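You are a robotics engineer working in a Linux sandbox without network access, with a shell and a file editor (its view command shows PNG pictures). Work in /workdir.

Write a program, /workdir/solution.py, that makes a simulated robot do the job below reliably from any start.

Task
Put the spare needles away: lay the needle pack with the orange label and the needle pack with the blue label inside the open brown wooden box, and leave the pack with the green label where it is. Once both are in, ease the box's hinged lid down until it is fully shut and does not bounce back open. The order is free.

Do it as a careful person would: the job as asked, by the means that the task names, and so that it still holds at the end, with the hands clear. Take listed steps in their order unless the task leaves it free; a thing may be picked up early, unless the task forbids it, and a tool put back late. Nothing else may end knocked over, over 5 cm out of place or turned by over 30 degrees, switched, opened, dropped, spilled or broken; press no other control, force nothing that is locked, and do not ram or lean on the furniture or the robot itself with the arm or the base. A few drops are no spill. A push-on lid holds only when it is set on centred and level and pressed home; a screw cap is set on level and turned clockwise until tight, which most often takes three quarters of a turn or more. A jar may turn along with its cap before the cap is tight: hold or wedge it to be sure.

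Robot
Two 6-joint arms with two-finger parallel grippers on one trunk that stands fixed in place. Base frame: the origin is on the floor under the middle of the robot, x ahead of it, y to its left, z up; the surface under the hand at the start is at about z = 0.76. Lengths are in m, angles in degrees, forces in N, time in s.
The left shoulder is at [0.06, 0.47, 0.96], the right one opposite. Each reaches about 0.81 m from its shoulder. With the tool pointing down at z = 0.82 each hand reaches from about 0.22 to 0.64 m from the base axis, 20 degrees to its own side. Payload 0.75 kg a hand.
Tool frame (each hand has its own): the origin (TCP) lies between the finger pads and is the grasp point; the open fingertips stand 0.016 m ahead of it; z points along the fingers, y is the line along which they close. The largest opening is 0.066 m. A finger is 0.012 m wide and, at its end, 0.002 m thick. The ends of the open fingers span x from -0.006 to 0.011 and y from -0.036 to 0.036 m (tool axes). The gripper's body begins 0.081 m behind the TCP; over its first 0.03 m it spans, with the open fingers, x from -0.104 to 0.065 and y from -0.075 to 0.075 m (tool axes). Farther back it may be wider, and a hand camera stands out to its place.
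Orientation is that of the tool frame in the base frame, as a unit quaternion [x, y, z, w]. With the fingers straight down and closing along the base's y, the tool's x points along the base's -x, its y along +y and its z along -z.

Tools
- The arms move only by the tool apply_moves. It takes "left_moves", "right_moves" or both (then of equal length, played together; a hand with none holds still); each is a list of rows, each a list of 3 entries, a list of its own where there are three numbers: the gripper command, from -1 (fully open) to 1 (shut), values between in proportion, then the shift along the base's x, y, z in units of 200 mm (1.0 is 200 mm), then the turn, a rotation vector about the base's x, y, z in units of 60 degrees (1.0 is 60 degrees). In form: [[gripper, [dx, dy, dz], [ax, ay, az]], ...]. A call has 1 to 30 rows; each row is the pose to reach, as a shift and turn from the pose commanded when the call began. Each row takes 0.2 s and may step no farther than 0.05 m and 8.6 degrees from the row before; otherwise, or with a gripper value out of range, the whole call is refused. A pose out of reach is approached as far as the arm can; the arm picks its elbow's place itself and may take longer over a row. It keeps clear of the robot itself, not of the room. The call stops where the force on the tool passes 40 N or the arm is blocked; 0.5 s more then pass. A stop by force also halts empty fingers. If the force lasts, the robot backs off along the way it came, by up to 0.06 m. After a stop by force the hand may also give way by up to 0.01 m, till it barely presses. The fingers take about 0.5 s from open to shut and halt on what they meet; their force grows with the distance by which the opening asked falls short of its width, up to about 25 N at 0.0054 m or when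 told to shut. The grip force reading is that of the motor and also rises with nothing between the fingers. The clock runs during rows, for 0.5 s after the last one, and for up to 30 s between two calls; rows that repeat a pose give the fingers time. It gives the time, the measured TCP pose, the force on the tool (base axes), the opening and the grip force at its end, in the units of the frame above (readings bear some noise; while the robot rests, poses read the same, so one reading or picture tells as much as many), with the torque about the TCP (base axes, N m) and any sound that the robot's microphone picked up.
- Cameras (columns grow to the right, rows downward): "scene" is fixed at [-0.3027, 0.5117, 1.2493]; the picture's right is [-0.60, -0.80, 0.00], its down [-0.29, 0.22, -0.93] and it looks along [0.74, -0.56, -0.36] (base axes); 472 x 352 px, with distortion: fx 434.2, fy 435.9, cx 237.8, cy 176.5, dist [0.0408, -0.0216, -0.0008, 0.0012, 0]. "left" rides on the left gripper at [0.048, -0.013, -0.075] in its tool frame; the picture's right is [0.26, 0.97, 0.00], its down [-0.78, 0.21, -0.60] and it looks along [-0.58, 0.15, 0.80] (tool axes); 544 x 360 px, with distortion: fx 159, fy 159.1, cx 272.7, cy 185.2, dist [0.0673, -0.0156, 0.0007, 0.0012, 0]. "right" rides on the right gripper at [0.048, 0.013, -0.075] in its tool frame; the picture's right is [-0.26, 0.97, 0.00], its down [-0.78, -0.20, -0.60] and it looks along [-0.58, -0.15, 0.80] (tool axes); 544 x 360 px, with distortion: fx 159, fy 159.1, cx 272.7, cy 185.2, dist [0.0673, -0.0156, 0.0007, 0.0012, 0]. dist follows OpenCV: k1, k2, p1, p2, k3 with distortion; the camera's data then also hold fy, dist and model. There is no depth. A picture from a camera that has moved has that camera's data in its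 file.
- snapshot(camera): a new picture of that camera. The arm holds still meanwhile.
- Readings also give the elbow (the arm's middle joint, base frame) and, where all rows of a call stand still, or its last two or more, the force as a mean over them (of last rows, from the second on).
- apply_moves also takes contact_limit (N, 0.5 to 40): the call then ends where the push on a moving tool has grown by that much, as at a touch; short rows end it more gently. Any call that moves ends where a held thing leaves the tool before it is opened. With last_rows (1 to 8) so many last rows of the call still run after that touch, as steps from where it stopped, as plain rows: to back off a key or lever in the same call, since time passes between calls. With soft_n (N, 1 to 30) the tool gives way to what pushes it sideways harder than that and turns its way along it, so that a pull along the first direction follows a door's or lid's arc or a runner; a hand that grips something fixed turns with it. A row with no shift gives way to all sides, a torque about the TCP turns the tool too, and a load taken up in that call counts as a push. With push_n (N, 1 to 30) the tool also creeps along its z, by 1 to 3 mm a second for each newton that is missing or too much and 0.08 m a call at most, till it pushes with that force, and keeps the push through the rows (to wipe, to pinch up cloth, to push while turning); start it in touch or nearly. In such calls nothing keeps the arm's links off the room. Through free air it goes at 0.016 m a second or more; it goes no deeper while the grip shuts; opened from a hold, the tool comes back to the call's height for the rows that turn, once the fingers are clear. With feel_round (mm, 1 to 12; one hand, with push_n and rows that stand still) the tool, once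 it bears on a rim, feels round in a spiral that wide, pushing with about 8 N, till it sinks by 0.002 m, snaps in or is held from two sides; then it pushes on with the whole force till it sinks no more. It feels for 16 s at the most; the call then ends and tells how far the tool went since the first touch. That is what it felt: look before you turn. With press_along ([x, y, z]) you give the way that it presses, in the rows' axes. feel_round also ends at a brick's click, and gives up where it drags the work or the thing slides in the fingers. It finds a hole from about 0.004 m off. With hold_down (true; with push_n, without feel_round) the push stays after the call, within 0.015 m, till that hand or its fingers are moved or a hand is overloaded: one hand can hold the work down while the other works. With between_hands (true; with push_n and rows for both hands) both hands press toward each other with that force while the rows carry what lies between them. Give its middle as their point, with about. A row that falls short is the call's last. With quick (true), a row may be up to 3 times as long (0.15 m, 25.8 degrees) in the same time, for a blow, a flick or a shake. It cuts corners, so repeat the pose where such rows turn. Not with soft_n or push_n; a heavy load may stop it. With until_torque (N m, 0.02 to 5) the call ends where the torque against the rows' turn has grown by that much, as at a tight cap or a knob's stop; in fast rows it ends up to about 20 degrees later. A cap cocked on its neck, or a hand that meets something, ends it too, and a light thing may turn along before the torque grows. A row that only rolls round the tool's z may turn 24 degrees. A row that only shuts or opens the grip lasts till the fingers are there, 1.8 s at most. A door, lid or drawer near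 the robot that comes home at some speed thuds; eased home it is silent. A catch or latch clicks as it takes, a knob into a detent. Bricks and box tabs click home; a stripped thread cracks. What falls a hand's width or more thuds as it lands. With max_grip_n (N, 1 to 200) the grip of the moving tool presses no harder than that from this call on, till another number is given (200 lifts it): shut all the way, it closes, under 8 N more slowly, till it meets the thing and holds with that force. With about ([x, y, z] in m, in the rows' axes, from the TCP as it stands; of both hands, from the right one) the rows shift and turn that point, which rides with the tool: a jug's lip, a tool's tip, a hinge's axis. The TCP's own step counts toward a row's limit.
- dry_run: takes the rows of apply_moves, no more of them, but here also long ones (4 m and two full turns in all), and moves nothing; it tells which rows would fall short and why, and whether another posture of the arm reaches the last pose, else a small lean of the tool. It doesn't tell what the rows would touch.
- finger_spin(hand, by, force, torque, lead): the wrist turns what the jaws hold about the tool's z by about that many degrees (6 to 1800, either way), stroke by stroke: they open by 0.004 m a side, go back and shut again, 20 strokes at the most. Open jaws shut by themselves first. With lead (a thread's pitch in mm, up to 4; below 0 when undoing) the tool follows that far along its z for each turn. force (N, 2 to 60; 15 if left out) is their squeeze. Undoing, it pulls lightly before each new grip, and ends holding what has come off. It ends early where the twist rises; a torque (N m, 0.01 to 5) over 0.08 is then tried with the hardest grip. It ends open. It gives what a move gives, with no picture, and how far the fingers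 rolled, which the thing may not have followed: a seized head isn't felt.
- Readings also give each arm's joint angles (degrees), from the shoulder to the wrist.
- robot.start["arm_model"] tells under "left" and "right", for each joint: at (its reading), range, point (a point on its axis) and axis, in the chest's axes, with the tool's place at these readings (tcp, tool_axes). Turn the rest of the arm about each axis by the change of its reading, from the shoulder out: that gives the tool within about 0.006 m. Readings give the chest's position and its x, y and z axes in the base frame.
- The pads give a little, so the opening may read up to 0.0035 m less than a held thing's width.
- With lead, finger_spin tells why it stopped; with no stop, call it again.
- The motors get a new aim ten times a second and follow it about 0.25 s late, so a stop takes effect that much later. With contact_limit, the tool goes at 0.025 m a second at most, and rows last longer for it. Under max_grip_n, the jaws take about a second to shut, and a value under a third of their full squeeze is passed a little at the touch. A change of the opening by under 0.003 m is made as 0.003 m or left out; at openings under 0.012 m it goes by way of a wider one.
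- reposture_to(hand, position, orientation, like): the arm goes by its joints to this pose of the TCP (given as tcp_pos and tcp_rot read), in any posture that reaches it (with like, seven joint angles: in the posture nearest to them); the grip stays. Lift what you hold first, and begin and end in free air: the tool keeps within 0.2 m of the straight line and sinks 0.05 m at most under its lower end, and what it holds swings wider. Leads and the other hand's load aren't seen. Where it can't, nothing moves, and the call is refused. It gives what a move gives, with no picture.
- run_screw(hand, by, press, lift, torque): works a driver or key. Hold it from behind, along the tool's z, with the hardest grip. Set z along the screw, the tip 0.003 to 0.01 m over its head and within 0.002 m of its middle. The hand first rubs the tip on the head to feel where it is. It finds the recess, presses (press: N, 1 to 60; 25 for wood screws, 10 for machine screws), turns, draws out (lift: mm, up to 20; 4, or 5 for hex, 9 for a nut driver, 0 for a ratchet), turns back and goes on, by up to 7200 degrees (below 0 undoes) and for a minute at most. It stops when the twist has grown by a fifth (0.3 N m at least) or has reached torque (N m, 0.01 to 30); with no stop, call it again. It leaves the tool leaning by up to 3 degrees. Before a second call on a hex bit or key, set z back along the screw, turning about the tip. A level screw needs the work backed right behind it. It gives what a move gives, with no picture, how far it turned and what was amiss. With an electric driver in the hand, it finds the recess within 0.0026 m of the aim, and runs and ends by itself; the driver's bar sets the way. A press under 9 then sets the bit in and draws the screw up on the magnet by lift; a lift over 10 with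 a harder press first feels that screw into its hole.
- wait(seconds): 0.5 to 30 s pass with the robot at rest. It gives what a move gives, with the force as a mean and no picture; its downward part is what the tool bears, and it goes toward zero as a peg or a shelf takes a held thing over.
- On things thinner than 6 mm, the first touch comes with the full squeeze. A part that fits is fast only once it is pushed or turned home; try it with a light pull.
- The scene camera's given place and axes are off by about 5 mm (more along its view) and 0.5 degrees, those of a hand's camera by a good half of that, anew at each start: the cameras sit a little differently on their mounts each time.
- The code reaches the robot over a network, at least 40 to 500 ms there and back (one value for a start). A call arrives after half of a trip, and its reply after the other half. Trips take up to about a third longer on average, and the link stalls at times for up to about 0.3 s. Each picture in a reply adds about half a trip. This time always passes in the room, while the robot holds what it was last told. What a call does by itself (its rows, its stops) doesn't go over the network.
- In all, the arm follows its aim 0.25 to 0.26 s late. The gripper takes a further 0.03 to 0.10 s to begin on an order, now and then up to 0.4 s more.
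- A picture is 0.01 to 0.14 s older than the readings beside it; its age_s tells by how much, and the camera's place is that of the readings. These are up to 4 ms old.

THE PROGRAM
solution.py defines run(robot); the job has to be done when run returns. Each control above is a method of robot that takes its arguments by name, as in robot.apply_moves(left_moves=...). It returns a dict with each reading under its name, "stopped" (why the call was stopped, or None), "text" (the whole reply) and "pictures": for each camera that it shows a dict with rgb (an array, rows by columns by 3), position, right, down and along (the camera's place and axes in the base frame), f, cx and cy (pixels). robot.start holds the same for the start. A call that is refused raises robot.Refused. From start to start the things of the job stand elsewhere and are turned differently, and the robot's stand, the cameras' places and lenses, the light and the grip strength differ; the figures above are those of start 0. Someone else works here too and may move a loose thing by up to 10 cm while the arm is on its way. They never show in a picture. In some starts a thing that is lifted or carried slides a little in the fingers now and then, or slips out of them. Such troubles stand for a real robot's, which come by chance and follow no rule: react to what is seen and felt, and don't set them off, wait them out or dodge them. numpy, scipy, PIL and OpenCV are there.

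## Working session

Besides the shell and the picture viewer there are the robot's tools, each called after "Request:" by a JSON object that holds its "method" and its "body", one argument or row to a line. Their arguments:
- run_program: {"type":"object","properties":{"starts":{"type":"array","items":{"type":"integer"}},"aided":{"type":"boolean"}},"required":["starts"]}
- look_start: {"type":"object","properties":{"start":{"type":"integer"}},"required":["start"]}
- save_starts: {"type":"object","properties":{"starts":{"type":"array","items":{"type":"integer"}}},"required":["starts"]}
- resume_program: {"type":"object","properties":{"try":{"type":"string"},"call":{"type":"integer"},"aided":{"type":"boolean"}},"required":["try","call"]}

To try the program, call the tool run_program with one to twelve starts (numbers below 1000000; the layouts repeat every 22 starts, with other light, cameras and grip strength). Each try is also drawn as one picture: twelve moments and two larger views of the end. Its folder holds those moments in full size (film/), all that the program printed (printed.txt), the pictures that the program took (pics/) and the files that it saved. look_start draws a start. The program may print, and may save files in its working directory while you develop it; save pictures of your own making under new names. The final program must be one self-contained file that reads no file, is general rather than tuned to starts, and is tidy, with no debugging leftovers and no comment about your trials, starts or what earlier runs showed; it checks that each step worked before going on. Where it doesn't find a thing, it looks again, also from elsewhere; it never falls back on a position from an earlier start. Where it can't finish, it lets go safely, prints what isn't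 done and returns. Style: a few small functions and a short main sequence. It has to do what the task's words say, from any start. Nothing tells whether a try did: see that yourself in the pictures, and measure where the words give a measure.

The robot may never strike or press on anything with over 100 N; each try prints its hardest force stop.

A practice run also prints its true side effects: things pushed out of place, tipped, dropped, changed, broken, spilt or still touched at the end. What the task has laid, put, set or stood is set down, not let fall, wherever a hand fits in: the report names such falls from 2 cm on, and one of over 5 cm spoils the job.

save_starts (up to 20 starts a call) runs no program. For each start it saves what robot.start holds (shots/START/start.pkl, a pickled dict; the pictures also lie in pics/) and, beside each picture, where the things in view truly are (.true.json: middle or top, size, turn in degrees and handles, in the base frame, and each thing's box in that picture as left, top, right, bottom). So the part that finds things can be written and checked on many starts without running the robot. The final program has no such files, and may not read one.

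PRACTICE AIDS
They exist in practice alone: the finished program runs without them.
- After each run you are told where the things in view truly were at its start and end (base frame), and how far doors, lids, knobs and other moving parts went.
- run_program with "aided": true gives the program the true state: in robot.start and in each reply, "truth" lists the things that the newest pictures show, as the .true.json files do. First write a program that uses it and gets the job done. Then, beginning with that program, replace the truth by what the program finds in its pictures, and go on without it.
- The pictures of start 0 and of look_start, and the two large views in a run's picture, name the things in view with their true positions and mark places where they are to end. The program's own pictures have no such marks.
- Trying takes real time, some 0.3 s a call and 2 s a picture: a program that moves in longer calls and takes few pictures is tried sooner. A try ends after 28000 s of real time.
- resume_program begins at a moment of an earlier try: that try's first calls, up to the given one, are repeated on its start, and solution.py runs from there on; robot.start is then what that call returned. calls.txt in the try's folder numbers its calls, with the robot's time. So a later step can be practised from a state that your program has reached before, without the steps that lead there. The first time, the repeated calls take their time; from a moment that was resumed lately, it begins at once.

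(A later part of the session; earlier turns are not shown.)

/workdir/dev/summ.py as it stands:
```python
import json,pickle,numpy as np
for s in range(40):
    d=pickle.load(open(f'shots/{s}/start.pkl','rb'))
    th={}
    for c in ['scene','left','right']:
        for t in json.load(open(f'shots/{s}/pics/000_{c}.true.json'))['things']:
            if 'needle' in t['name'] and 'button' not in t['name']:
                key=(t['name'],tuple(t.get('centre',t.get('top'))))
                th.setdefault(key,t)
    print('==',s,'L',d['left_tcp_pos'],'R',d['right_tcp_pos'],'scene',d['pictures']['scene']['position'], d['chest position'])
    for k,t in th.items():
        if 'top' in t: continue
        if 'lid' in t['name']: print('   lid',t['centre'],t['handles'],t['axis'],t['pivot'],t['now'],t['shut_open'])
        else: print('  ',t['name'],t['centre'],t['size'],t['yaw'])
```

```bash
cd /workdir; sed -i "s/else: print('  ',t\['name'\],t\['centre'\],t\['size'\],t\['yaw'\])/elif 'size' in t: print('  ',t['name'],t['centre'],t['yaw'],t['size'] if 'box' in t['name'] else '')\n        else: print('  ??',t['name'],t.get('centre'))/" dev/summ.py; python3 dev/summ.py
```

```text
== 0 L [0.436, 0.3343, 1.0409] R [0.3424, -0.0877, 1.0056] scene [-0.3027  0.5117  1.2493] [-0.0001, -0.0, 0.9599]
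   needle pack [0.317, -0.122, 0.763] -21.0 
   needle pack [0.355, 0.206, 0.763] 127.0 
   lid [0.361, 0.009, 0.864] [[0.355, -0.014, 0.901]] [0.96, -0.26, 0.0] [0.365, 0.023, 0.805] 100.0 [0.0, 100.0]
   needle box [0.38, 0.077, 0.782] 165.0 [0.18, 0.11, 0.045]
   needle pack [0.385, -0.252, 0.763] -90.0 
== 1 L [0.354, 0.2236, 1.0427] R [0.3522, -0.0314, 1.0056] scene [0.9093 0.4564 1.1739] [0.0, -0.0001, 0.9599]
   needle pack [0.299, -0.063, 0.763] 27.0 
   needle pack [0.376, 0.326, 0.763] 170.0 
   lid [0.352, 0.133, 0.864] [[0.349, 0.157, 0.901]] [-0.99, -0.11, 0.0] [0.354, 0.119, 0.805] 100.0 [0.0, 100.0]
   needle box [0.36, 0.063, 0.782] 7.0 [0.18, 0.11, 0.045]
   needle pack [0.335, -0.142, 0.763] -90.0 
  ?? needle bar [0.721, -0.138, 0.927]
== 2 L [0.3952, 0.4138, 1.0487] R [0.2892, 0.0099, 1.0046] scene [0.8078 0.5913 1.239 ] [-0.0, -0.0001, 0.9602]
   needle pack [0.377, -0.021, 0.763] 137.0 
   needle pack [0.445, 0.27, 0.763] 75.0 
   lid [0.236, 0.138, 0.864] [[0.212, 0.141, 0.901]] [-0.11, -0.99, 0.0] [0.25, 0.136, 0.805] 100.0 [0.0, 100.0]
   needle box [0.306, 0.13, 0.782] 83.0 [0.18, 0.11, 0.045]
   needle pack [0.335, -0.167, 0.763] -90.0 
== 3 L [0.3393, 0.2454, 1.0816] R [0.2791, -0.0788, 1.0503] scene [0.9736 0.4882 1.2249] [-0.0002, 0.0, 0.96]
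   needle pack [0.363, -0.139, 0.763] 113.0 
   needle pack [0.308, 0.371, 0.763] -169.0 
   lid [0.432, 0.126, 0.864] [[0.432, 0.15, 0.901]] [-1.0, 0.0, 0.0] [0.432, 0.111, 0.805] 100.0 [0.0, 100.0]
   needle pack [0.317, -0.2, 0.763] -90.0 
   needle box [0.432, 0.055, 0.782] 0.0 [0.18, 0.11, 0.045]
== 4 L [0.346, 0.0773, 1.006] R [0.3102, -0.1716, 1.0943] scene [0.8958 0.457  1.0826] [-0.0, -0.0, 0.96]
   needle pack [0.435, -0.225, 0.763] -109.0 
   needle pack [0.355, 0.162, 0.763] 149.0 
   lid [0.344, -0.007, 0.864] [[0.335, 0.016, 0.901]] [-0.93, -0.37, 0.0] [0.349, -0.02, 0.805] 100.0 [0.0, 100.0]
   needle box [0.37, -0.072, 0.782] 22.0 [0.18, 0.11, 0.045]
   needle pack [0.385, -0.326, 0.763] -90.0 
== 5 L [0.3957, 0.4701, 1.0507] R [0.2546, -0.3724, 1.0563] scene [1.039  0.7007 1.2207] [0.0001, 0.0002, 0.9602]
   needle pack [0.444, -0.566, 0.763] -102.0 
   needle pack [0.675, -0.22, 0.763] -6.0 
   lid [0.599, -0.458, 0.864] [[0.58, -0.473, 0.901]] [0.61, -0.79, 0.0] [0.611, -0.449, 0.805] 100.0 [0.0, 100.0]
   needle pack [0.39, -0.649, 0.763] -135.0 
== 6 L [0.3314, 0.125, 1.0325] R [0.3153, -0.1613, 1.0946] scene [-0.3461 -0.4911  1.1918] [0.0001, 0.0001, 0.96]
   needle pack [0.439, -0.217, 0.763] 146.0 
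   needle pack [0.384, 0.222, 0.763] 30.0 
   lid [0.379, -0.112, 0.864] [[0.392, -0.132, 0.901]] [0.84, 0.55, 0.0] [0.371, -0.1, 0.805] 100.0 [0.0, 100.0]
   needle box [0.34, -0.053, 0.782] -147.0 [0.18, 0.11, 0.045]
   needle pack [0.335, -0.316, 0.763] -90.0 
== 7 L [0.2745, 0.0947, 1.0619] R [0.3235, -0.1448, 1.0298] scene [0.5325 1.0848 1.292 ] [0.0001, -0.0001, 0.9601]
   needle pack [0.473, -0.202, 0.763] 55.0 
   needle pack [0.48, 0.18, 0.763] -153.0 
   lid [0.387, -0.054, 0.864] [[0.409, -0.062, 0.901]] [0.34, 0.94, 0.0] [0.373, -0.049, 0.805] 100.0 [0.0, 100.0]
   needle box [0.32, -0.03, 0.782] -110.0 [0.18, 0.11, 0.045]
   needle pack [0.385, -0.275, 0.763] -90.0 
== 8 L [0.2611, 0.1265, 1.0933] R [0.2622, -0.1225, 1.0698] scene [-0.1848 -0.5282  1.2316] [-0.0001, 0.0001, 0.96]
   needle pack [0.423, -0.165, 0.763] 52.0 
   needle pack [0.316, 0.288, 0.763] -80.0 
   lid [0.407, 0.065, 0.864] [[0.416, 0.087, 0.901]] [-0.93, 0.37, 0.0] [0.402, 0.051, 0.805] 100.0 [0.0, 100.0]
   needle box [0.381, -0.001, 0.782] -22.0 [0.18, 0.11, 0.045]
   needle pack [0.385, -0.326, 0.763] -90.0 
== 9 L [0.3888, 0.3593, 1.0864] R [0.3501, -0.0507, 1.0059] scene [-0.002   1.1509  1.2844] [-0.0001, -0.0001, 0.9599]
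   needle pack [0.299, -0.067, 0.763] -173.0 
   needle pack [0.371, 0.301, 0.763] 130.0 
   lid [0.391, 0.108, 0.864] [[0.414, 0.117, 0.901]] [-0.38, 0.93, 0.0] [0.378, 0.102, 0.805] 100.0 [0.0, 100.0]
   needle box [0.326, 0.081, 0.782] -68.0 [0.18, 0.11, 0.045]
   needle pack [0.335, -0.233, 0.763] -90.0 
  ?? needle bar [0.721, -0.088, 0.927]
== 10 L [0.3257, 0.1392, 1.0078] R [0.3276, -0.1338, 1.0073] scene [0.9889 0.3001 1.2724] [-0.0002, 0.0002, 0.9599]
   needle pack [0.442, -0.246, 0.763] -164.0 
   needle pack [0.357, 0.275, 0.763] 177.0 
   lid [0.276, 0.062, 0.864] [[0.258, 0.079, 0.901]] [-0.7, -0.71, 0.0] [0.286, 0.052, 0.805] 100.0 [0.0, 100.0]
   needle box [0.326, 0.013, 0.782] 46.0 [0.18, 0.11, 0.045]
   needle pack [0.335, -0.327, 0.763] -90.0 
  ?? needle bar [0.721, -0.138, 0.927]
== 11 L [0.3257, 0.263, 1.1075] R [0.3504, -0.048, 1.0054] scene [0.8104 0.5302 1.1164] [0.0, -0.0, 0.96]
   needle pack [0.359, -0.139, 0.763] 56.0 
   needle pack [0.36, 0.245, 0.763] -162.0 
   lid [0.318, 0.172, 0.864] [[0.314, 0.196, 0.901]] [-0.98, -0.18, 0.0] [0.321, 0.158, 0.805] 100.0 [0.0, 100.0]
   needle box [0.331, 0.103, 0.782] 11.0 [0.18, 0.11, 0.045]
   needle pack [0.335, -0.202, 0.763] -90.0 
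  ?? needle bar [0.721, -0.238, 0.927]
== 12 L [0.3297, 0.1301, 1.0387] R [0.3267, -0.1362, 1.032] scene [ 0.8832 -0.4984  1.2456] [-0.0, -0.0001, 0.9599]
   needle pack [0.483, -0.207, 0.763] 14.0 
   needle pack [0.488, 0.155, 0.763] -70.0 
   lid [0.391, 0.046, 0.864] [[0.384, 0.069, 0.901]] [-0.95, -0.31, 0.0] [0.396, 0.032, 0.805] 100.0 [0.0, 100.0]
   needle box [0.413, -0.021, 0.782] 18.0 [0.18, 0.11, 0.045]
   needle pack [0.35, -0.3, 0.763] -90.0 
== 13 L [0.341, 0.2432, 1.1012] R [0.2888, -0.0272, 1.0651] scene [0.588  0.7426 1.2661] [-0.0001, -0.0002, 0.96]
   needle pack [0.439, -0.137, 0.763] -28.0 
   needle pack [0.343, 0.29, 0.763] -58.0 
   lid [0.4, 0.104, 0.864] [[0.422, 0.113, 0.901]] [-0.37, 0.93, 0.0] [0.386, 0.099, 0.805] 100.0 [0.0, 100.0]
   needle box [0.334, 0.078, 0.782] -68.0 [0.18, 0.11, 0.045]
   needle pack [0.335, -0.163, 0.763] -90.0 
== 14 L [0.3521, 0.0376, 1.0053] R [0.3384, -0.2463, 1.1001] scene [ 0.7204 -0.5741  1.2565] [0.0, -0.0002, 0.96]
   needle pack [0.26, -0.214, 0.763] 169.0 
   needle pack [0.433, 0.195, 0.763] 0.0 
   lid [0.338, -0.095, 0.864] [[0.314, -0.09, 0.901]] [-0.21, -0.98, 0.0] [0.352, -0.098, 0.805] 100.0 [0.0, 100.0]
   needle box [0.407, -0.11, 0.782] 78.0 [0.18, 0.11, 0.045]
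   needle pack [0.335, -0.356, 0.763] -90.0 
  ?? needle bar [0.721, -0.138, 0.927]
== 15 L [0.3112, 0.1688, 1.0655] R [0.3233, -0.1442, 1.0466] scene [0.9741 0.0775 1.1261] [-0.0001, -0.0, 0.9599]
   needle pack [0.36, -0.112, 0.763] 11.0 
   needle pack [0.369, 0.18, 0.763] 171.0 
   lid [0.386, -0.03, 0.864] [[0.397, -0.051, 0.901]] [0.88, 0.48, 0.0] [0.379, -0.017, 0.805] 100.0 [0.0, 100.0]
   needle pack [0.252, -0.25, 0.763] -90.0 
   needle box [0.352, 0.032, 0.782] -151.0 [0.18, 0.11, 0.045]
  ?? needle bar [0.721, -0.138, 0.927]
== 16 L [0.2988, 0.3523, 1.0352] R [0.3954, -0.4703, 1.036] scene [0.8915 0.4833 1.2733] [0.0001, -0.0001, 0.9599]
   needle pack [0.428, -0.166, 0.763] -46.0 
   needle pack [0.249, 0.319, 0.763] 133.0 
   lid [0.321, 0.106, 0.864] [[0.333, 0.085, 0.901]] [0.87, 0.5, 0.0] [0.314, 0.119, 0.805] 100.0 [0.0, 100.0]
   needle box [0.286, 0.167, 0.782] -150.0 [0.18, 0.11, 0.045]
   needle pack [0.335, -0.23, 0.763] -90.0 
== 17 L [0.3551, 0.3504, 1.1376] R [0.3536, -0.0121, 1.0042] scene [0.0222 0.8505 1.1733] [0.0, -0.0, 0.9598]
   needle pack [0.329, -0.12, 0.763] 146.0 
   needle pack [0.414, 0.34, 0.763] -24.0 
   lid [0.294, 0.115, 0.864] [[0.27, 0.116, 0.901]] [-0.03, -1.0, 0.0] [0.309, 0.115, 0.805] 100.0 [0.0, 100.0]
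   needle box [0.365, 0.113, 0.782] 88.0 [0.18, 0.11, 0.045]
   needle pack [0.385, -0.295, 0.763] -90.0 
  ?? needle bar [0.771, -0.088, 0.927]
== 18 L [0.3757, 0.1846, 1.0075] R [0.3361, -0.1104, 1.0073] scene [-0.2688  0.504   1.2396] [-0.0001, -0.0001, 0.96]
   needle pack [0.395, -0.204, 0.763] 79.0 
   needle pack [0.436, 0.228, 0.763] -149.0 
   lid [0.451, 0.063, 0.864] [[0.475, 0.063, 0.901]] [-0.02, 1.0, 0.0] [0.436, 0.063, 0.805] 100.0 [0.0, 100.0]
   needle box [0.38, 0.062, 0.782] -89.0 [0.18, 0.11, 0.045]
   needle pack [0.385, -0.261, 0.763] -90.0 
== 19 L [0.3785, 0.1788, 1.0066] R [0.3409, -0.0947, 1.0061] scene [0.9791 0.2468 1.0904] [0.0001, 0.0001, 0.9601]
   needle pack [0.387, -0.205, 0.763] 55.0 
   needle pack [0.312, 0.178, 0.763] -153.0 
   lid [0.35, -0.028, 0.864] [[0.356, -0.051, 0.901]] [0.97, 0.25, 0.0] [0.347, -0.013, 0.805] 100.0 [0.0, 100.0]
   needle box [0.333, 0.041, 0.782] -166.0 [0.18, 0.11, 0.045]
   needle pack [0.335, -0.271, 0.763] -90.0 
== 20 L [0.4098, 0.3125, 1.0509] R [0.3535, -0.0171, 1.0048] scene [ 0.8125 -0.3603  1.2008] [0.0001, 0.0, 0.9599]
   needle pack [0.372, -0.075, 0.763] 149.0 
   needle pack [0.339, 0.379, 0.763] 17.0 
   lid [0.301, 0.093, 0.864] [[0.277, 0.091, 0.901]] [0.09, -1.0, 0.0] [0.315, 0.094, 0.805] 100.0 [0.0, 100.0]
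   needle box [0.371, 0.099, 0.782] 95.0 [0.18, 0.11, 0.045]
   needle pack [0.296, -0.2, 0.763] -90.0 
  ?? needle bar [0.721, -0.088, 0.927]
== 21 L [0.3443, 0.083, 1.0056] R [0.3964, -0.3236, 1.0519] scene [0.6605 0.4811 1.1912] [-0.0001, -0.0, 0.9599]
   needle pack [0.24, -0.242, 0.763] 82.0 
   needle pack [0.368, 0.074, 0.763] 36.0 
   lid [0.455, -0.128, 0.864] [[0.474, -0.142, 0.901]] [0.58, 0.82, 0.0] [0.443, -0.119, 0.805] 100.0 [0.0, 100.0]
   needle box [0.397, -0.087, 0.782] -125.0 [0.18, 0.11, 0.045]
   needle pack [0.335, -0.434, 0.763] -90.0 
== 22 L [0.3968, 0.3124, 1.0355] R [0.3458, -0.0726, 1.0054] scene [0.9823 0.1864 1.2002] [-0.0, 0.0, 0.9598]
   needle pack [0.317, -0.122, 0.763] -21.0 
   needle pack [0.355, 0.206, 0.763] 127.0 
   lid [0.361, 0.009, 0.864] [[0.355, -0.014, 0.901]] [0.96, -0.26, 0.0] [0.365, 0.023, 0.805] 100.0 [0.0, 100.0]
   needle box [0.38, 0.077, 0.782] 165.0 [0.18, 0.11, 0.045]
   needle pack [0.385, -0.252, 0.763] -90.0 
== 23 L [0.4087, 0.3661, 1.0607] R [0.3529, -0.0209, 1.0053] scene [ 0.7548 -0.431   1.1495] [-0.0001, -0.0001, 0.96]
   needle pack [0.299, -0.063, 0.763] 27.0 
   needle pack [0.376, 0.326, 0.763] 170.0 
   lid [0.352, 0.133, 0.864] [[0.349, 0.157, 0.901]] [-0.99, -0.11, 0.0] [0.354, 0.119, 0.805] 100.0 [0.0, 100.0]
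   needle box [0.36, 0.063, 0.782] 6.0 [0.18, 0.11, 0.045]
   needle pack [0.335, -0.142, 0.763] -90.0 
  ?? needle bar [0.721, -0.138, 0.927]
== 24 L [0.361, 0.4232, 1.1204] R [0.2889, -0.0201, 1.0362] scene [0.8091 0.6222 1.2096] [0.0, 0.0001, 0.96]
   needle pack [0.377, -0.021, 0.763] 137.0 
   needle pack [0.445, 0.27, 0.763] 75.0 
   lid [0.236, 0.138, 0.864] [[0.212, 0.141, 0.901]] [-0.11, -0.99, 0.0] [0.25, 0.136, 0.805] 100.0 [0.0, 100.0]
   needle box [0.306, 0.13, 0.782] 83.0 [0.18, 0.11, 0.045]
   needle pack [0.335, -0.167, 0.763] -90.0 
== 25 L [0.3831, 0.2287, 1.0499] R [0.3469, -0.0684, 1.0067] scene [1.0338 0.4341 1.1171] [0.0002, -0.0, 0.9598]
   needle pack [0.363, -0.139, 0.763] 113.0 
   needle pack [0.308, 0.371, 0.763] -169.0 
   lid [0.432, 0.126, 0.864] [[0.432, 0.15, 0.901]] [-1.0, 0.0, 0.0] [0.432, 0.111, 0.805] 100.0 [0.0, 100.0]
   needle box [0.432, 0.055, 0.782] 0.0 [0.18, 0.11, 0.045]
   needle pack [0.317, -0.2, 0.763] -90.0 
== 26 L [0.2774, 0.0854, 1.0832] R [0.3066, -0.1777, 1.0724] scene [0.8948 0.4566 1.0932] [-0.0001, 0.0001, 0.96]
   needle pack [0.435, -0.225, 0.763] -109.0 
   needle pack [0.355, 0.162, 0.763] 149.0 
   lid [0.344, -0.007, 0.864] [[0.335, 0.016, 0.901]] [-0.93, -0.37, 0.0] [0.349, -0.02, 0.805] 100.0 [0.0, 100.0]
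   needle box [0.37, -0.072, 0.782] 22.0 [0.18, 0.11, 0.045]
   needle pack [0.385, -0.326, 0.763] -90.0 
== 27 L [0.3956, 0.47, 1.0366] R [0.3391, -0.4593, 1.0912] scene [0.6943 0.8721 1.1723] [0.0001, -0.0001, 0.96]
   needle pack [0.444, -0.566, 0.763] -102.0 
   needle pack [0.675, -0.22, 0.763] -6.0 
   lid [0.599, -0.458, 0.864] [[0.58, -0.473, 0.901]] [0.61, -0.79, 0.0] [0.611, -0.449, 0.805] 100.0 [0.0, 100.0]
   needle pack [0.39, -0.649, 0.763] -135.0 
   needle box [0.655, -0.415, 0.782] 128.0 [0.18, 0.11, 0.045]
== 28 L [0.3281, 0.1333, 1.007] R [0.3703, -0.1933, 1.0069] scene [0.9222 0.4568 1.1622] [0.0001, 0.0001, 0.96]
   needle pack [0.439, -0.217, 0.763] 146.0 
   needle pack [0.384, 0.222, 0.763] 30.0 
   lid [0.379, -0.112, 0.864] [[0.392, -0.132, 0.901]] [0.84, 0.55, 0.0] [0.371, -0.1, 0.805] 100.0 [0.0, 100.0]
   needle box [0.34, -0.053, 0.782] -147.0 [0.18, 0.11, 0.045]
   needle pack [0.335, -0.316, 0.763] -90.0 
== 29 L [0.2726, 0.1001, 1.0644] R [0.3035, -0.1831, 1.1063] scene [0.9329 0.4539 1.1107] [-0.0, 0.0, 0.96]
   needle pack [0.473, -0.202, 0.763] 55.0 
   needle pack [0.48, 0.18, 0.763] -153.0 
   lid [0.387, -0.054, 0.864] [[0.409, -0.062, 0.901]] [0.34, 0.94, 0.0] [0.373, -0.049, 0.805] 100.0 [0.0, 100.0]
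   needle box [0.32, -0.03, 0.782] -110.0 [0.18, 0.11, 0.045]
   needle pack [0.385, -0.275, 0.763] -90.0 
== 30 L [0.2994, 0.1899, 1.1132] R [0.279, -0.0778, 1.0676] scene [-0.2362 -0.5333  1.0897] [0.0001, -0.0, 0.9603]
   needle pack [0.423, -0.165, 0.763] 52.0 
   needle pack [0.316, 0.288, 0.763] -80.0 
   lid [0.407, 0.065, 0.864] [[0.416, 0.087, 0.901]] [-0.93, 0.37, 0.0] [0.402, 0.051, 0.805] 100.0 [0.0, 100.0]
   needle box [0.381, -0.001, 0.782] -22.0 [0.18, 0.11, 0.045]
   needle pack [0.385, -0.326, 0.763] -90.0 
== 31 L [0.3194, 0.27, 1.1203] R [0.3525, -0.0325, 1.0052] scene [0.2851 1.1204 1.4078] [-0.0001, -0.0, 0.9598]
   needle pack [0.299, -0.067, 0.763] -173.0 
   needle pack [0.371, 0.301, 0.763] 130.0 
   lid [0.391, 0.108, 0.864] [[0.414, 0.117, 0.901]] [-0.38, 0.93, 0.0] [0.378, 0.102, 0.805] 100.0 [0.0, 100.0]
   needle box [0.326, 0.081, 0.782] -68.0 [0.18, 0.11, 0.045]
   needle pack [0.335, -0.233, 0.763] -90.0 
  ?? needle bar [0.721, -0.088, 0.927]
== 32 L [0.3177, 0.1582, 1.0773] R [0.3281, -0.1333, 1.0435] scene [ 0.797  -0.6322  1.0868] [-0.0, -0.0001, 0.96]
   needle pack [0.442, -0.246, 0.763] -164.0 
   needle pack [0.357, 0.275, 0.763] 177.0 
   lid [0.276, 0.062, 0.864] [[0.258, 0.079, 0.901]] [-0.7, -0.71, 0.0] [0.286, 0.052, 0.805] 100.0 [0.0, 100.0]
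   needle box [0.326, 0.013, 0.782] 46.0 [0.18, 0.11, 0.045]
   needle pack [0.335, -0.327, 0.763] -90.0 
  ?? needle bar [0.721, -0.138, 0.927]
== 33 L [0.433, 0.3704, 1.0539] R [0.3508, -0.0429, 1.0049] scene [0.9959 0.0829 1.2507] [0.0, -0.0, 0.9598]
   needle pack [0.359, -0.139, 0.763] 56.0 
   needle pack [0.36, 0.245, 0.763] -162.0 
   lid [0.318, 0.172, 0.864] [[0.314, 0.196, 0.901]] [-0.98, -0.18, 0.0] [0.321, 0.158, 0.805] 100.0 [0.0, 100.0]
   needle box [0.331, 0.103, 0.782] 11.0 [0.18, 0.11, 0.045]
   needle pack [0.335, -0.202, 0.763] -90.0 
== 34 L [0.2731, 0.0989, 1.0696] R [0.371, -0.193, 1.0299] scene [1.0548 0.1867 1.1502] [-0.0, -0.0001, 0.96]
   needle pack [0.483, -0.207, 0.763] 14.0 
   needle pack [0.488, 0.155, 0.763] -70.0 
   lid [0.391, 0.046, 0.864] [[0.384, 0.069, 0.901]] [-0.95, -0.31, 0.0] [0.396, 0.032, 0.805] 100.0 [0.0, 100.0]
   needle pack [0.35, -0.3, 0.763] -90.0 
   needle box [0.413, -0.021, 0.782] 18.0 [0.18, 0.11, 0.045]
  ?? needle bar [0.771, -0.188, 0.927]
== 35 L [0.357, 0.2186, 1.0578] R [0.2884, -0.0298, 1.0585] scene [0.4893 0.8083 1.1966] [0.0001, -0.0002, 0.9598]
   needle pack [0.439, -0.137, 0.763] -28.0 
   needle pack [0.343, 0.29, 0.763] -58.0 
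   lid [0.4, 0.104, 0.864] [[0.422, 0.113, 0.901]] [-0.37, 0.93, 0.0] [0.386, 0.099, 0.805] 100.0 [0.0, 100.0]
   needle box [0.334, 0.078, 0.782] -68.0 [0.18, 0.11, 0.045]
   needle pack [0.335, -0.163, 0.763] -90.0 
== 36 L [0.3502, 0.0516, 1.0056] R [0.3555, -0.2207, 1.0618] scene [0.1564 1.0993 1.2328] [0.0001, 0.0, 0.9602]
   needle pack [0.26, -0.214, 0.763] 169.0 
   needle pack [0.433, 0.195, 0.763] 0.0 
   lid [0.338, -0.095, 0.864] [[0.314, -0.09, 0.901]] [-0.21, -0.98, 0.0] [0.352, -0.098, 0.805] 100.0 [0.0, 100.0]
   needle box [0.407, -0.11, 0.782] 78.0 [0.18, 0.11, 0.045]
   needle pack [0.335, -0.356, 0.763] -90.0 
  ?? needle bar [0.721, -0.138, 0.927]
== 37 L [0.31, 0.1714, 1.0953] R [0.331, -0.1251, 1.007] scene [0.9108 0.3533 1.0814] [-0.0002, 0.0, 0.9601]
   needle pack [0.36, -0.112, 0.763] 11.0 
   needle pack [0.369, 0.18, 0.763] 171.0 
   lid [0.386, -0.03, 0.864] [[0.397, -0.051, 0.901]] [0.88, 0.48, 0.0] [0.379, -0.017, 0.805] 100.0 [0.0, 100.0]
   needle box [0.352, 0.032, 0.782] -151.0 [0.18, 0.11, 0.045]
   needle pack [0.252, -0.25, 0.763] -90.0 
  ?? needle bar [0.721, -0.138, 0.927]
== 38 L [0.4295, 0.4007, 1.0453] R [0.3957, -0.4702, 1.0415] scene [0.4795 1.1545 1.3543] [0.0, -0.0, 0.9599]
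   needle pack [0.428, -0.166, 0.763] -46.0 
   needle pack [0.249, 0.319, 0.763] 133.0 
   lid [0.321, 0.106, 0.864] [[0.333, 0.085, 0.901]] [0.87, 0.5, 0.0] [0.314, 0.119, 0.805] 100.0 [0.0, 100.0]
   needle pack [0.335, -0.23, 0.763] -90.0 
== 39 L [0.3434, 0.3186, 1.1303] R [0.3519, -0.0379, 1.0049] scene [1.0184 0.2914 1.1023] [0.0, -0.0, 0.96]
   needle pack [0.329, -0.12, 0.763] 146.0 
   needle pack [0.414, 0.34, 0.763] -25.0 
   lid [0.294, 0.115, 0.864] [[0.27, 0.116, 0.901]] [-0.03, -1.0, 0.0] [0.309, 0.115, 0.805] 100.0 [0.0, 100.0]
   needle box [0.365, 0.113, 0.782] 88.0 [0.18, 0.11, 0.045]
   needle pack [0.385, -0.295, 0.763] -90.0 
  ?? needle bar [0.771, -0.088, 0.927]
```

View /workdir/dev/m_scene0.png

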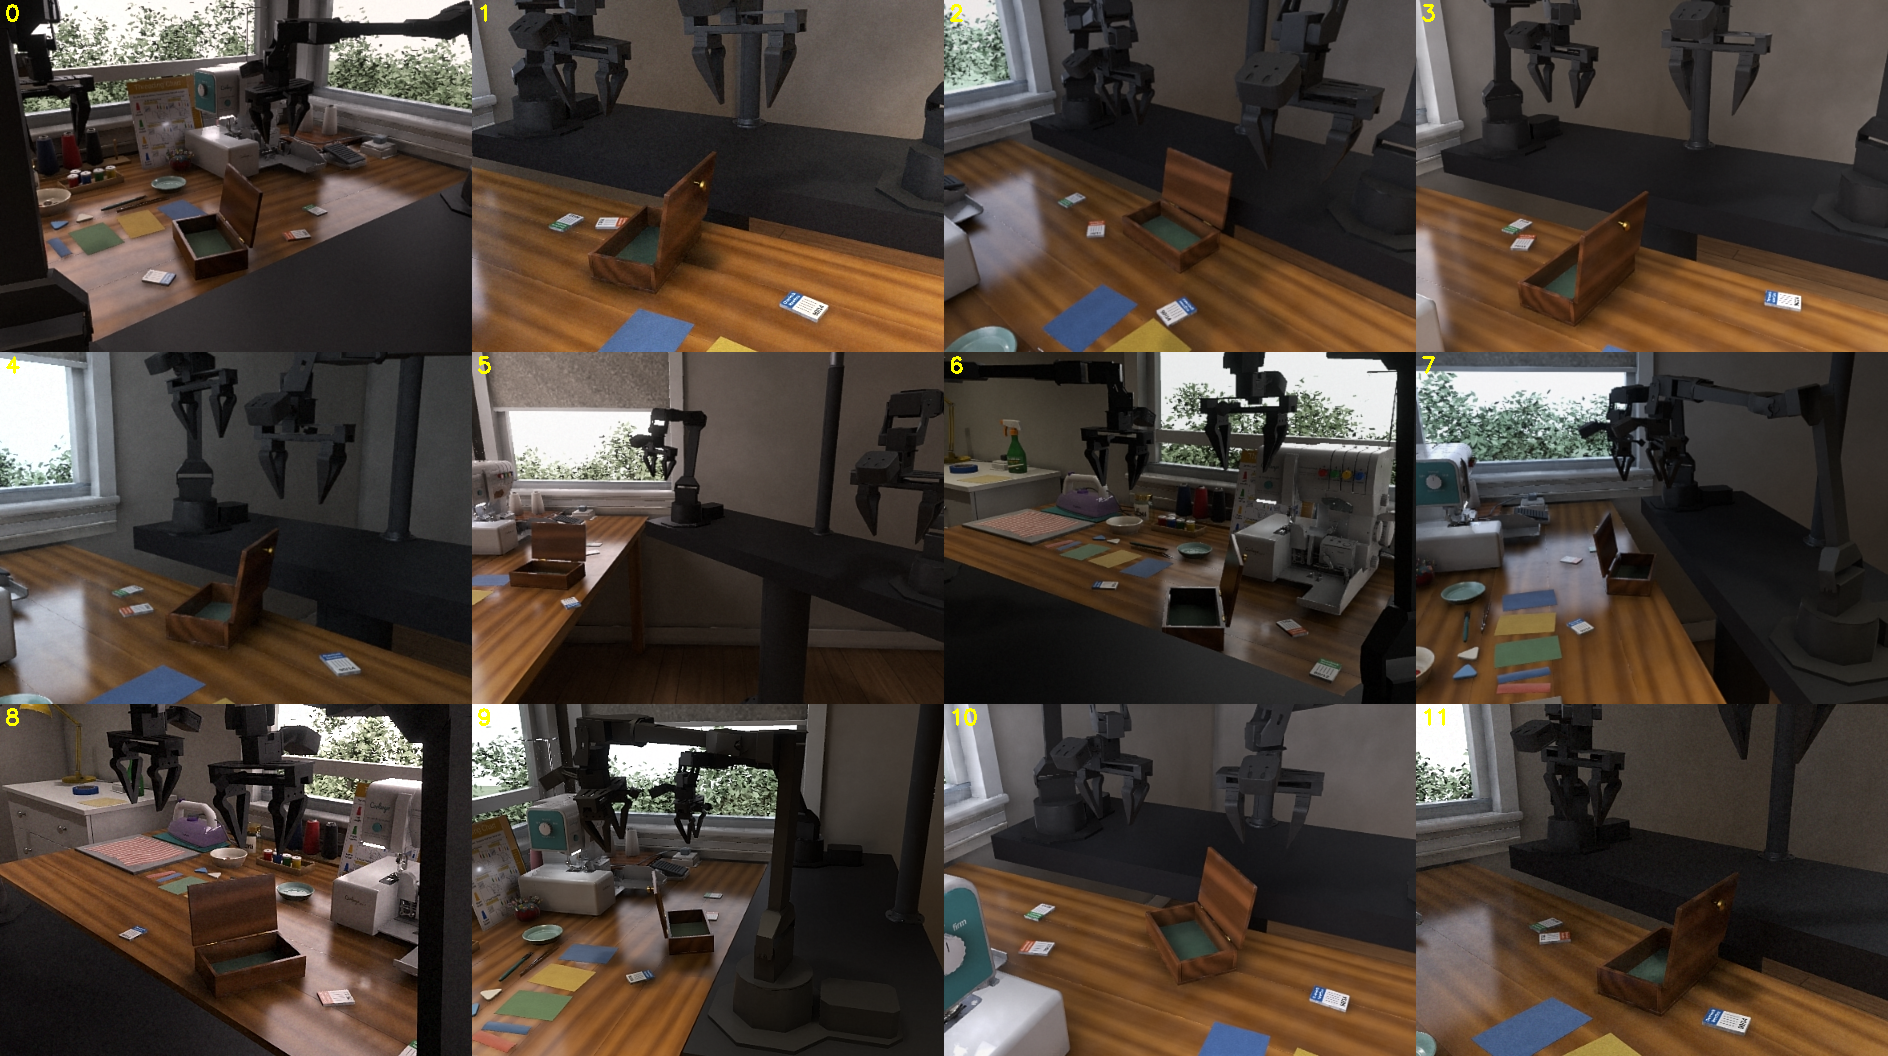

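View /workdir/dev/m_scene1.png

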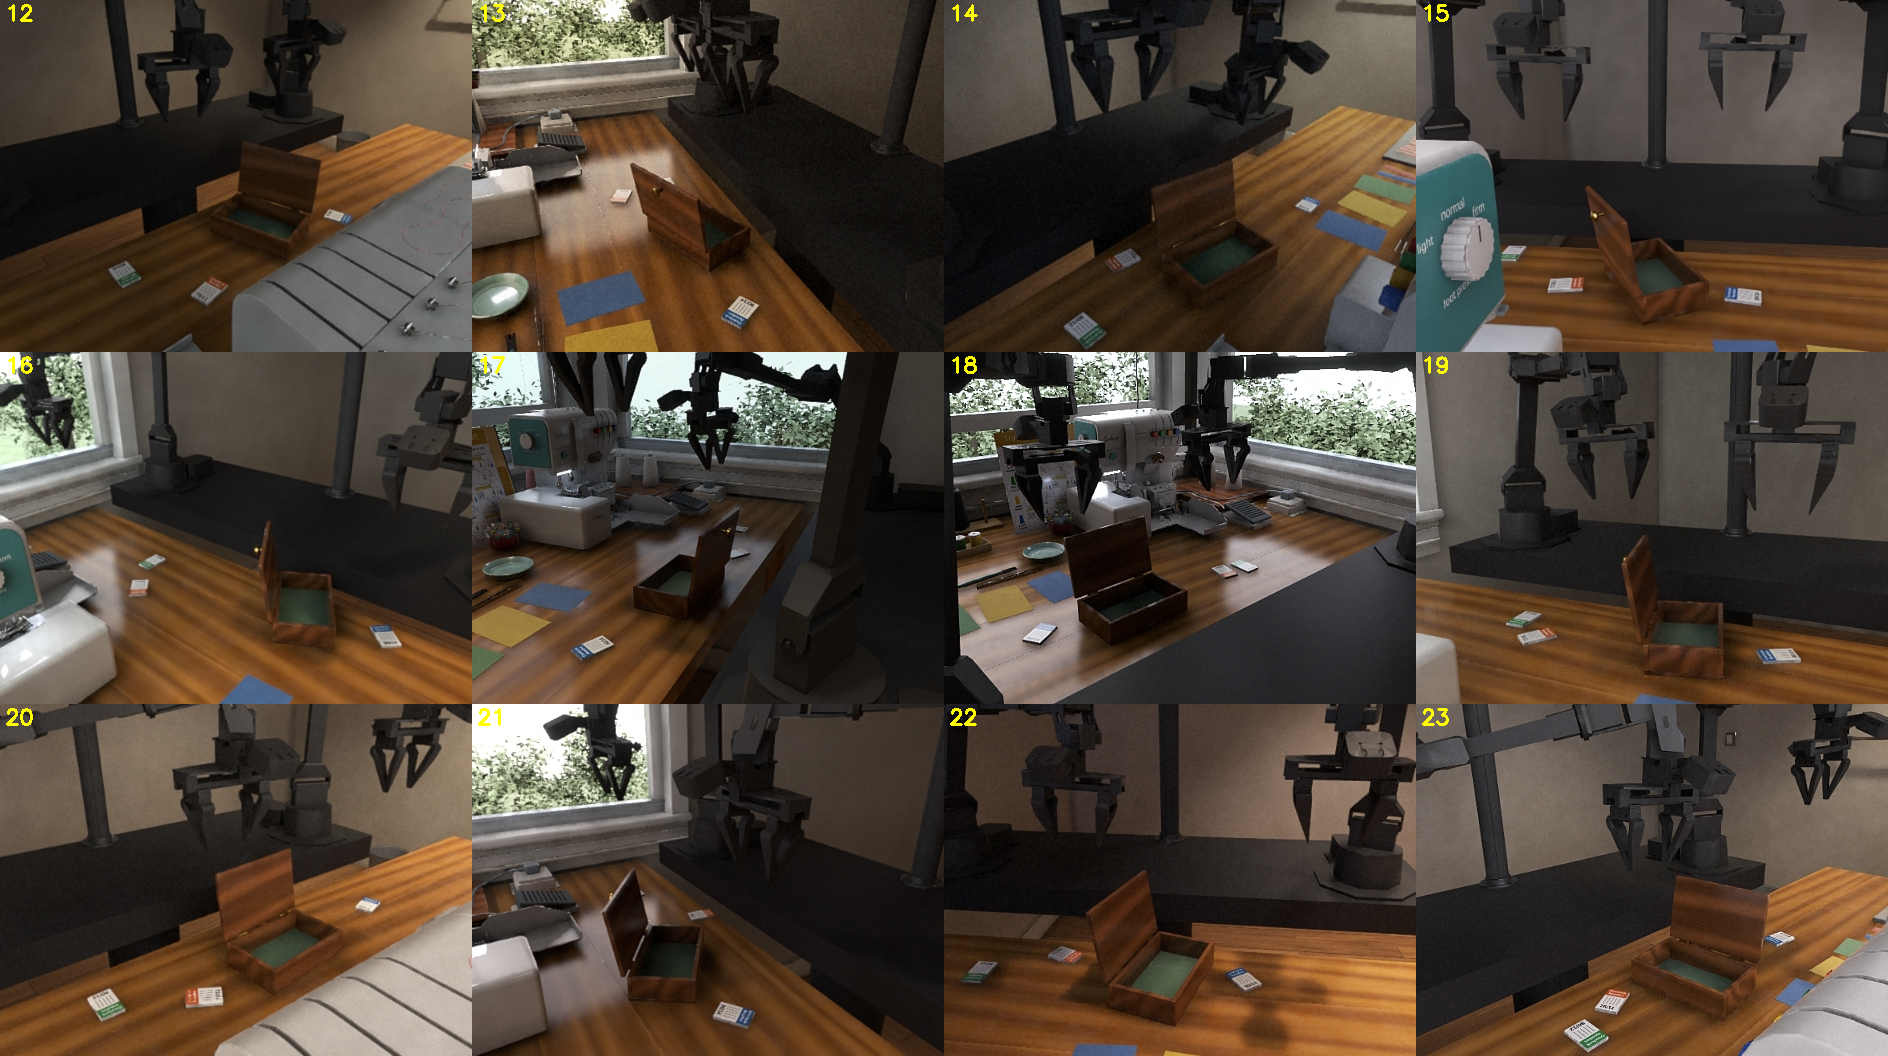

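View /workdir/dev/m_right0.png

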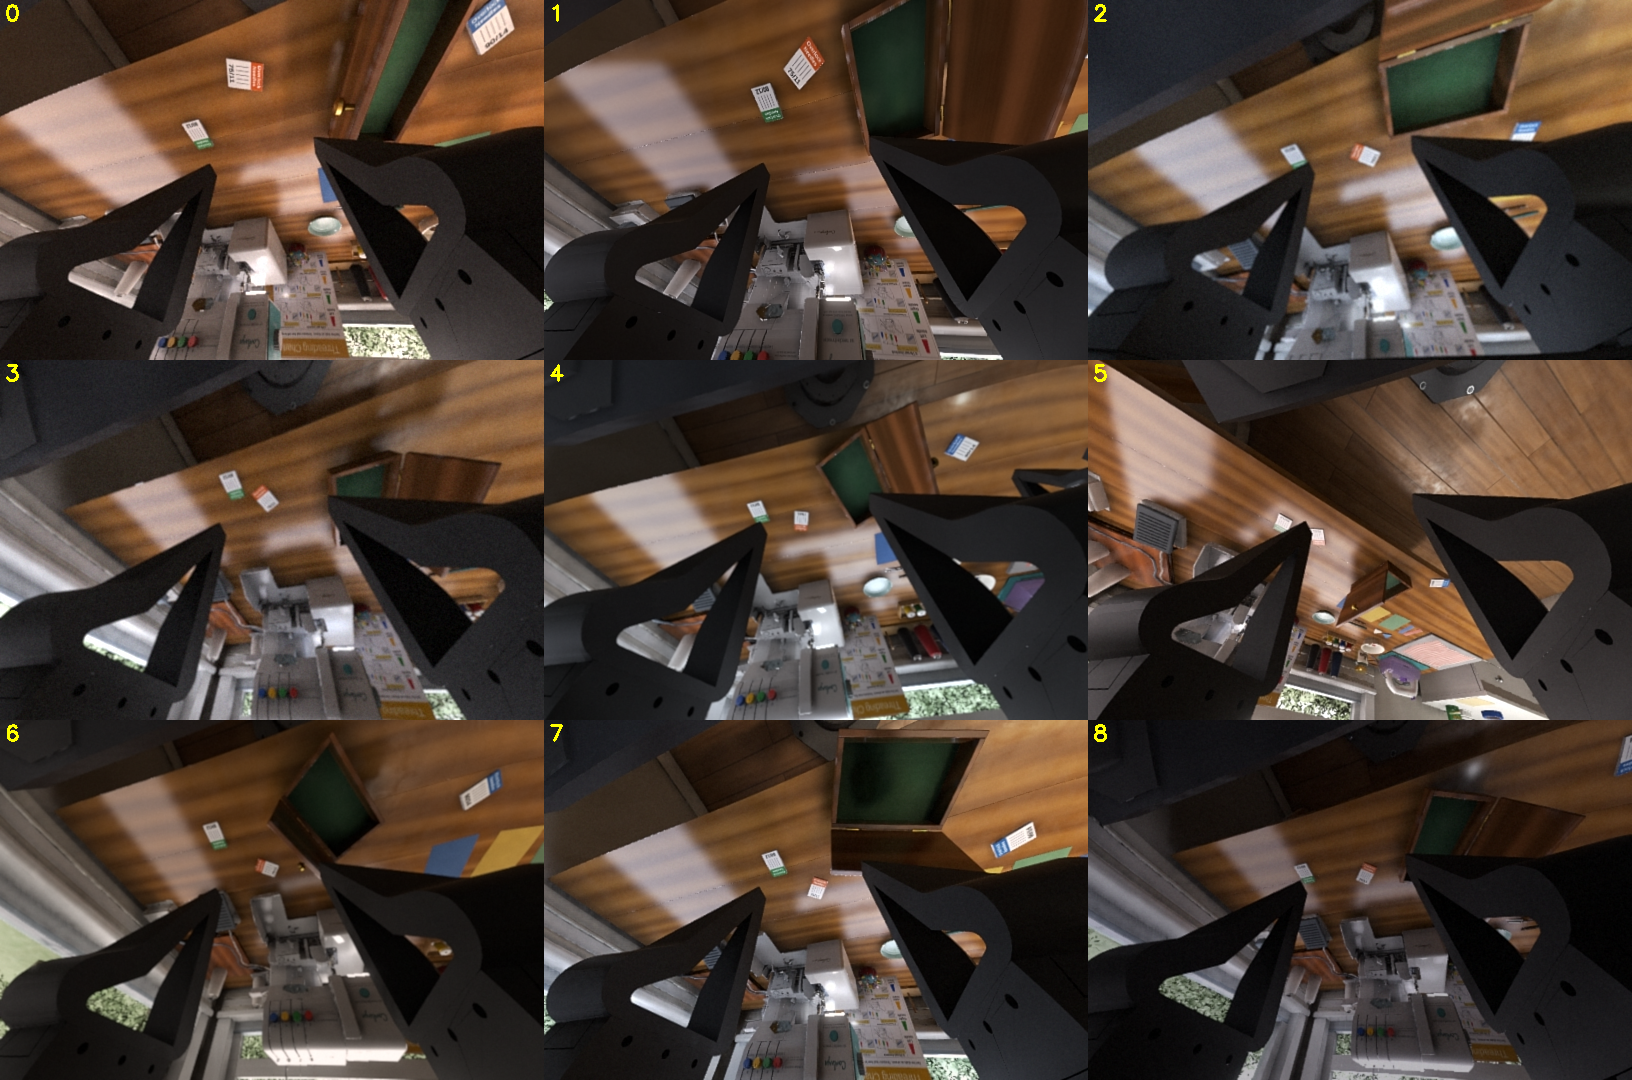

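View /workdir/dev/m_left0.png

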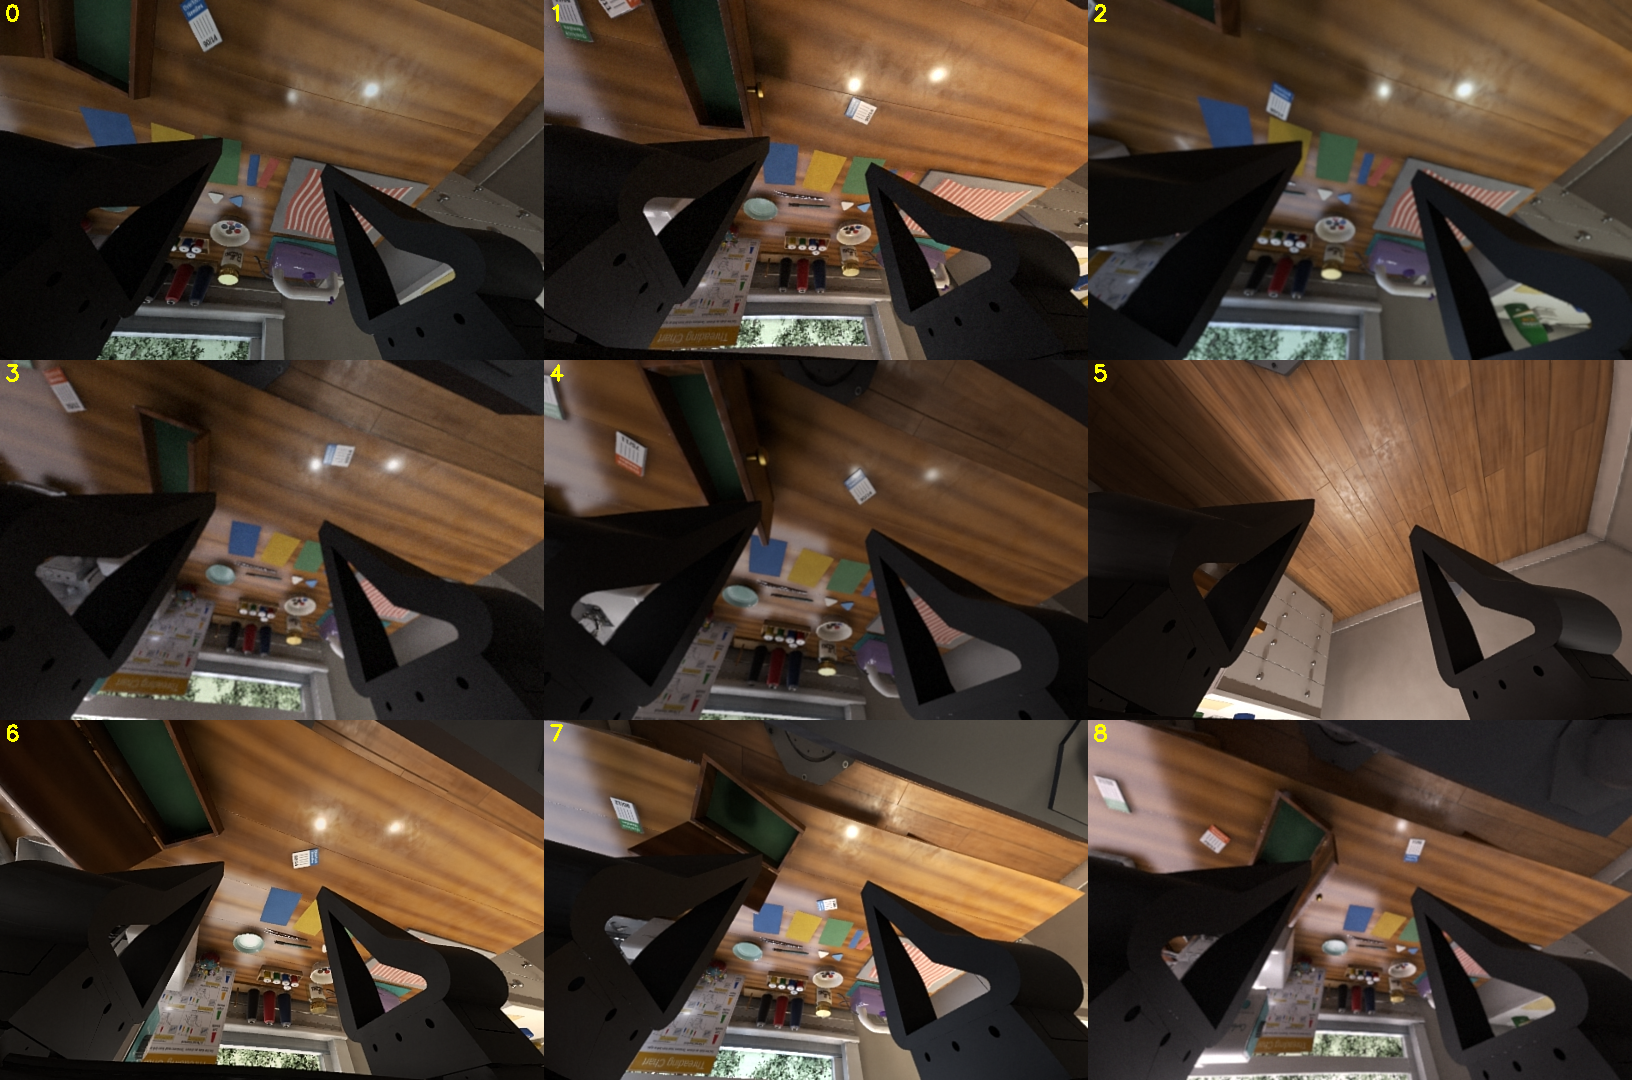

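```bash
cd /workdir; cat > dev/base.py <<'E'
import numpy as np, pickle, cv2
from scipy.spatial.transform import Rotation as Rot
DOWN = np.diag([-1.0, 1.0, -1.0])
def rz(a): return Rot.from_euler('z', a, degrees=True).as_matrix()
def rv(v): return Rot.from_rotvec(v, degrees=True).as_matrix()
LOG=[]
class Arm:
    def __init__(s, robot, side):
        s.robot, s.side, s.grip = robot, side, -1.0
        s.last = robot.start
    def pose(s):
        return np.array(s.last[s.side+'_tcp_pos']), Rot.from_quat(s.last[s.side+'_tcp_rot']).as_matrix()
    def rows(s, rows, **k):
        s.last = s.robot.apply_moves(**{s.side+'_moves': rows}, **k)
        r=s.last; h=s.side
        print('  ',h,'t',r['time_s'],'p',r[h+'_tcp_pos'],'rot',np.round(Rot.from_matrix(s.pose()[1]@DOWN.T).as_rotvec(degrees=True),1),'F',r[h+'_wrist_force'],'gap',r[h+'_finger_gap'],r[h+'_gripper_force'],'stop',r['stopped'], list(r.get('pictures',{})))
        return s.last
    def shift(s, d, w=(0,0,0), step=0.03, hold=0, **k):
        d=np.array(d,float); w=np.array(w,float)
        n=int(max(1,np.ceil(np.linalg.norm(d)/step),np.ceil(np.linalg.norm(w)/8)))
        rows=[[s.grip,list(d*i/n/0.2),list(w*i/n/60)] for i in range(1,n+1)]
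        return s.rows(rows+[rows[-1]]*hold, **k)
    def go(s, p, R, **k):
        p0,R0=s.pose()
        return s.shift(np.array(p)-p0, Rot.from_matrix(R@R0.T).as_rotvec(degrees=True), **k)
    def snap(s, tag='', cam=None):
        r=s.robot.snapshot(camera=cam or s.side)
        LOG.append((tag,cam or s.side,r)); pickle.dump(LOG,open('log.pkl','wb'))
        return r
def things(r,name): return [t for t in (r['truth'] if isinstance(r['truth'],list) else r['truth']['things']) if t['name']==name]
E
cat dev/base.py > solution.py; cat >> solution.py <<'E'
def run(robot):
    print(robot.start.keys(), [m for m in dir(robot) if not m.startswith('_')])
    print(str(robot.start['truth'])[:600])
    R=Arm(robot,'right'); L=Arm(robot,'left')
    pack=np.array([0.317,-0.122,0.766])
    r=R.go(pack+[0,0,0.2],DOWN); print(r['text']); print(r.keys())
    r=R.snap('a'); print(r['text']); print(r.keys())
    Rg=rz(-21+90)@DOWN
    print(robot.dry_run(right_moves=[[-1,[0,0,-0.5],[0,0,1]]])['text'])
    print(robot.dry_run(right_moves=[[-1,[2,1,-0.5],[0,0,1]]])['text'])
    R.go(pack+[0,-0.02,0.2],Rg); R.snap('b')
    for h in (0.12,0.07,0.045):
        R.go(pack+[0,-0.02,h],Rg); R.go(pack+[0,-0.02,h],Rg); R.snap('h%g'%h)
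    for g in (-0.5,0,0.5,1):
        R.grip=g; R.shift([0,0,0],hold=3); R.snap('g%g'%g)
    R.grip=-1
    R.snap('scene','scene')
    R.go(pack+[0,-0.02,0.25],Rg)
    R.go([0.35,-0.3,1.02],DOWN)
    box=np.array([0.38,0.077,0.766])
    for a in (-15,75):
        L.go(box+[0,0.02,0.22],rz(a)@DOWN); L.snap('box')
        L.go(box+[0,0.03,0.17],rz(a)@DOWN); L.snap('box')
    L.go(box+[0,0.03,0.25],rz(0)@DOWN)
    L.go(box+[0,0.3,0.25],rz(0)@DOWN)
    kn=np.array([0.355,-0.014,0.901])
    R.go(kn+[0,-0.05,0.12],rz(75)@DOWN); R.snap('knob')
    R.go(kn+[0,-0.03,0.05],rz(75)@DOWN); R.snap('knob')
    R.go(kn+[0,-0.05,0.03],rz(75)@rv([0,-30,0])@DOWN); R.snap('knob')
    R.snap('scene','scene')
E
```

```text
(no output)
```

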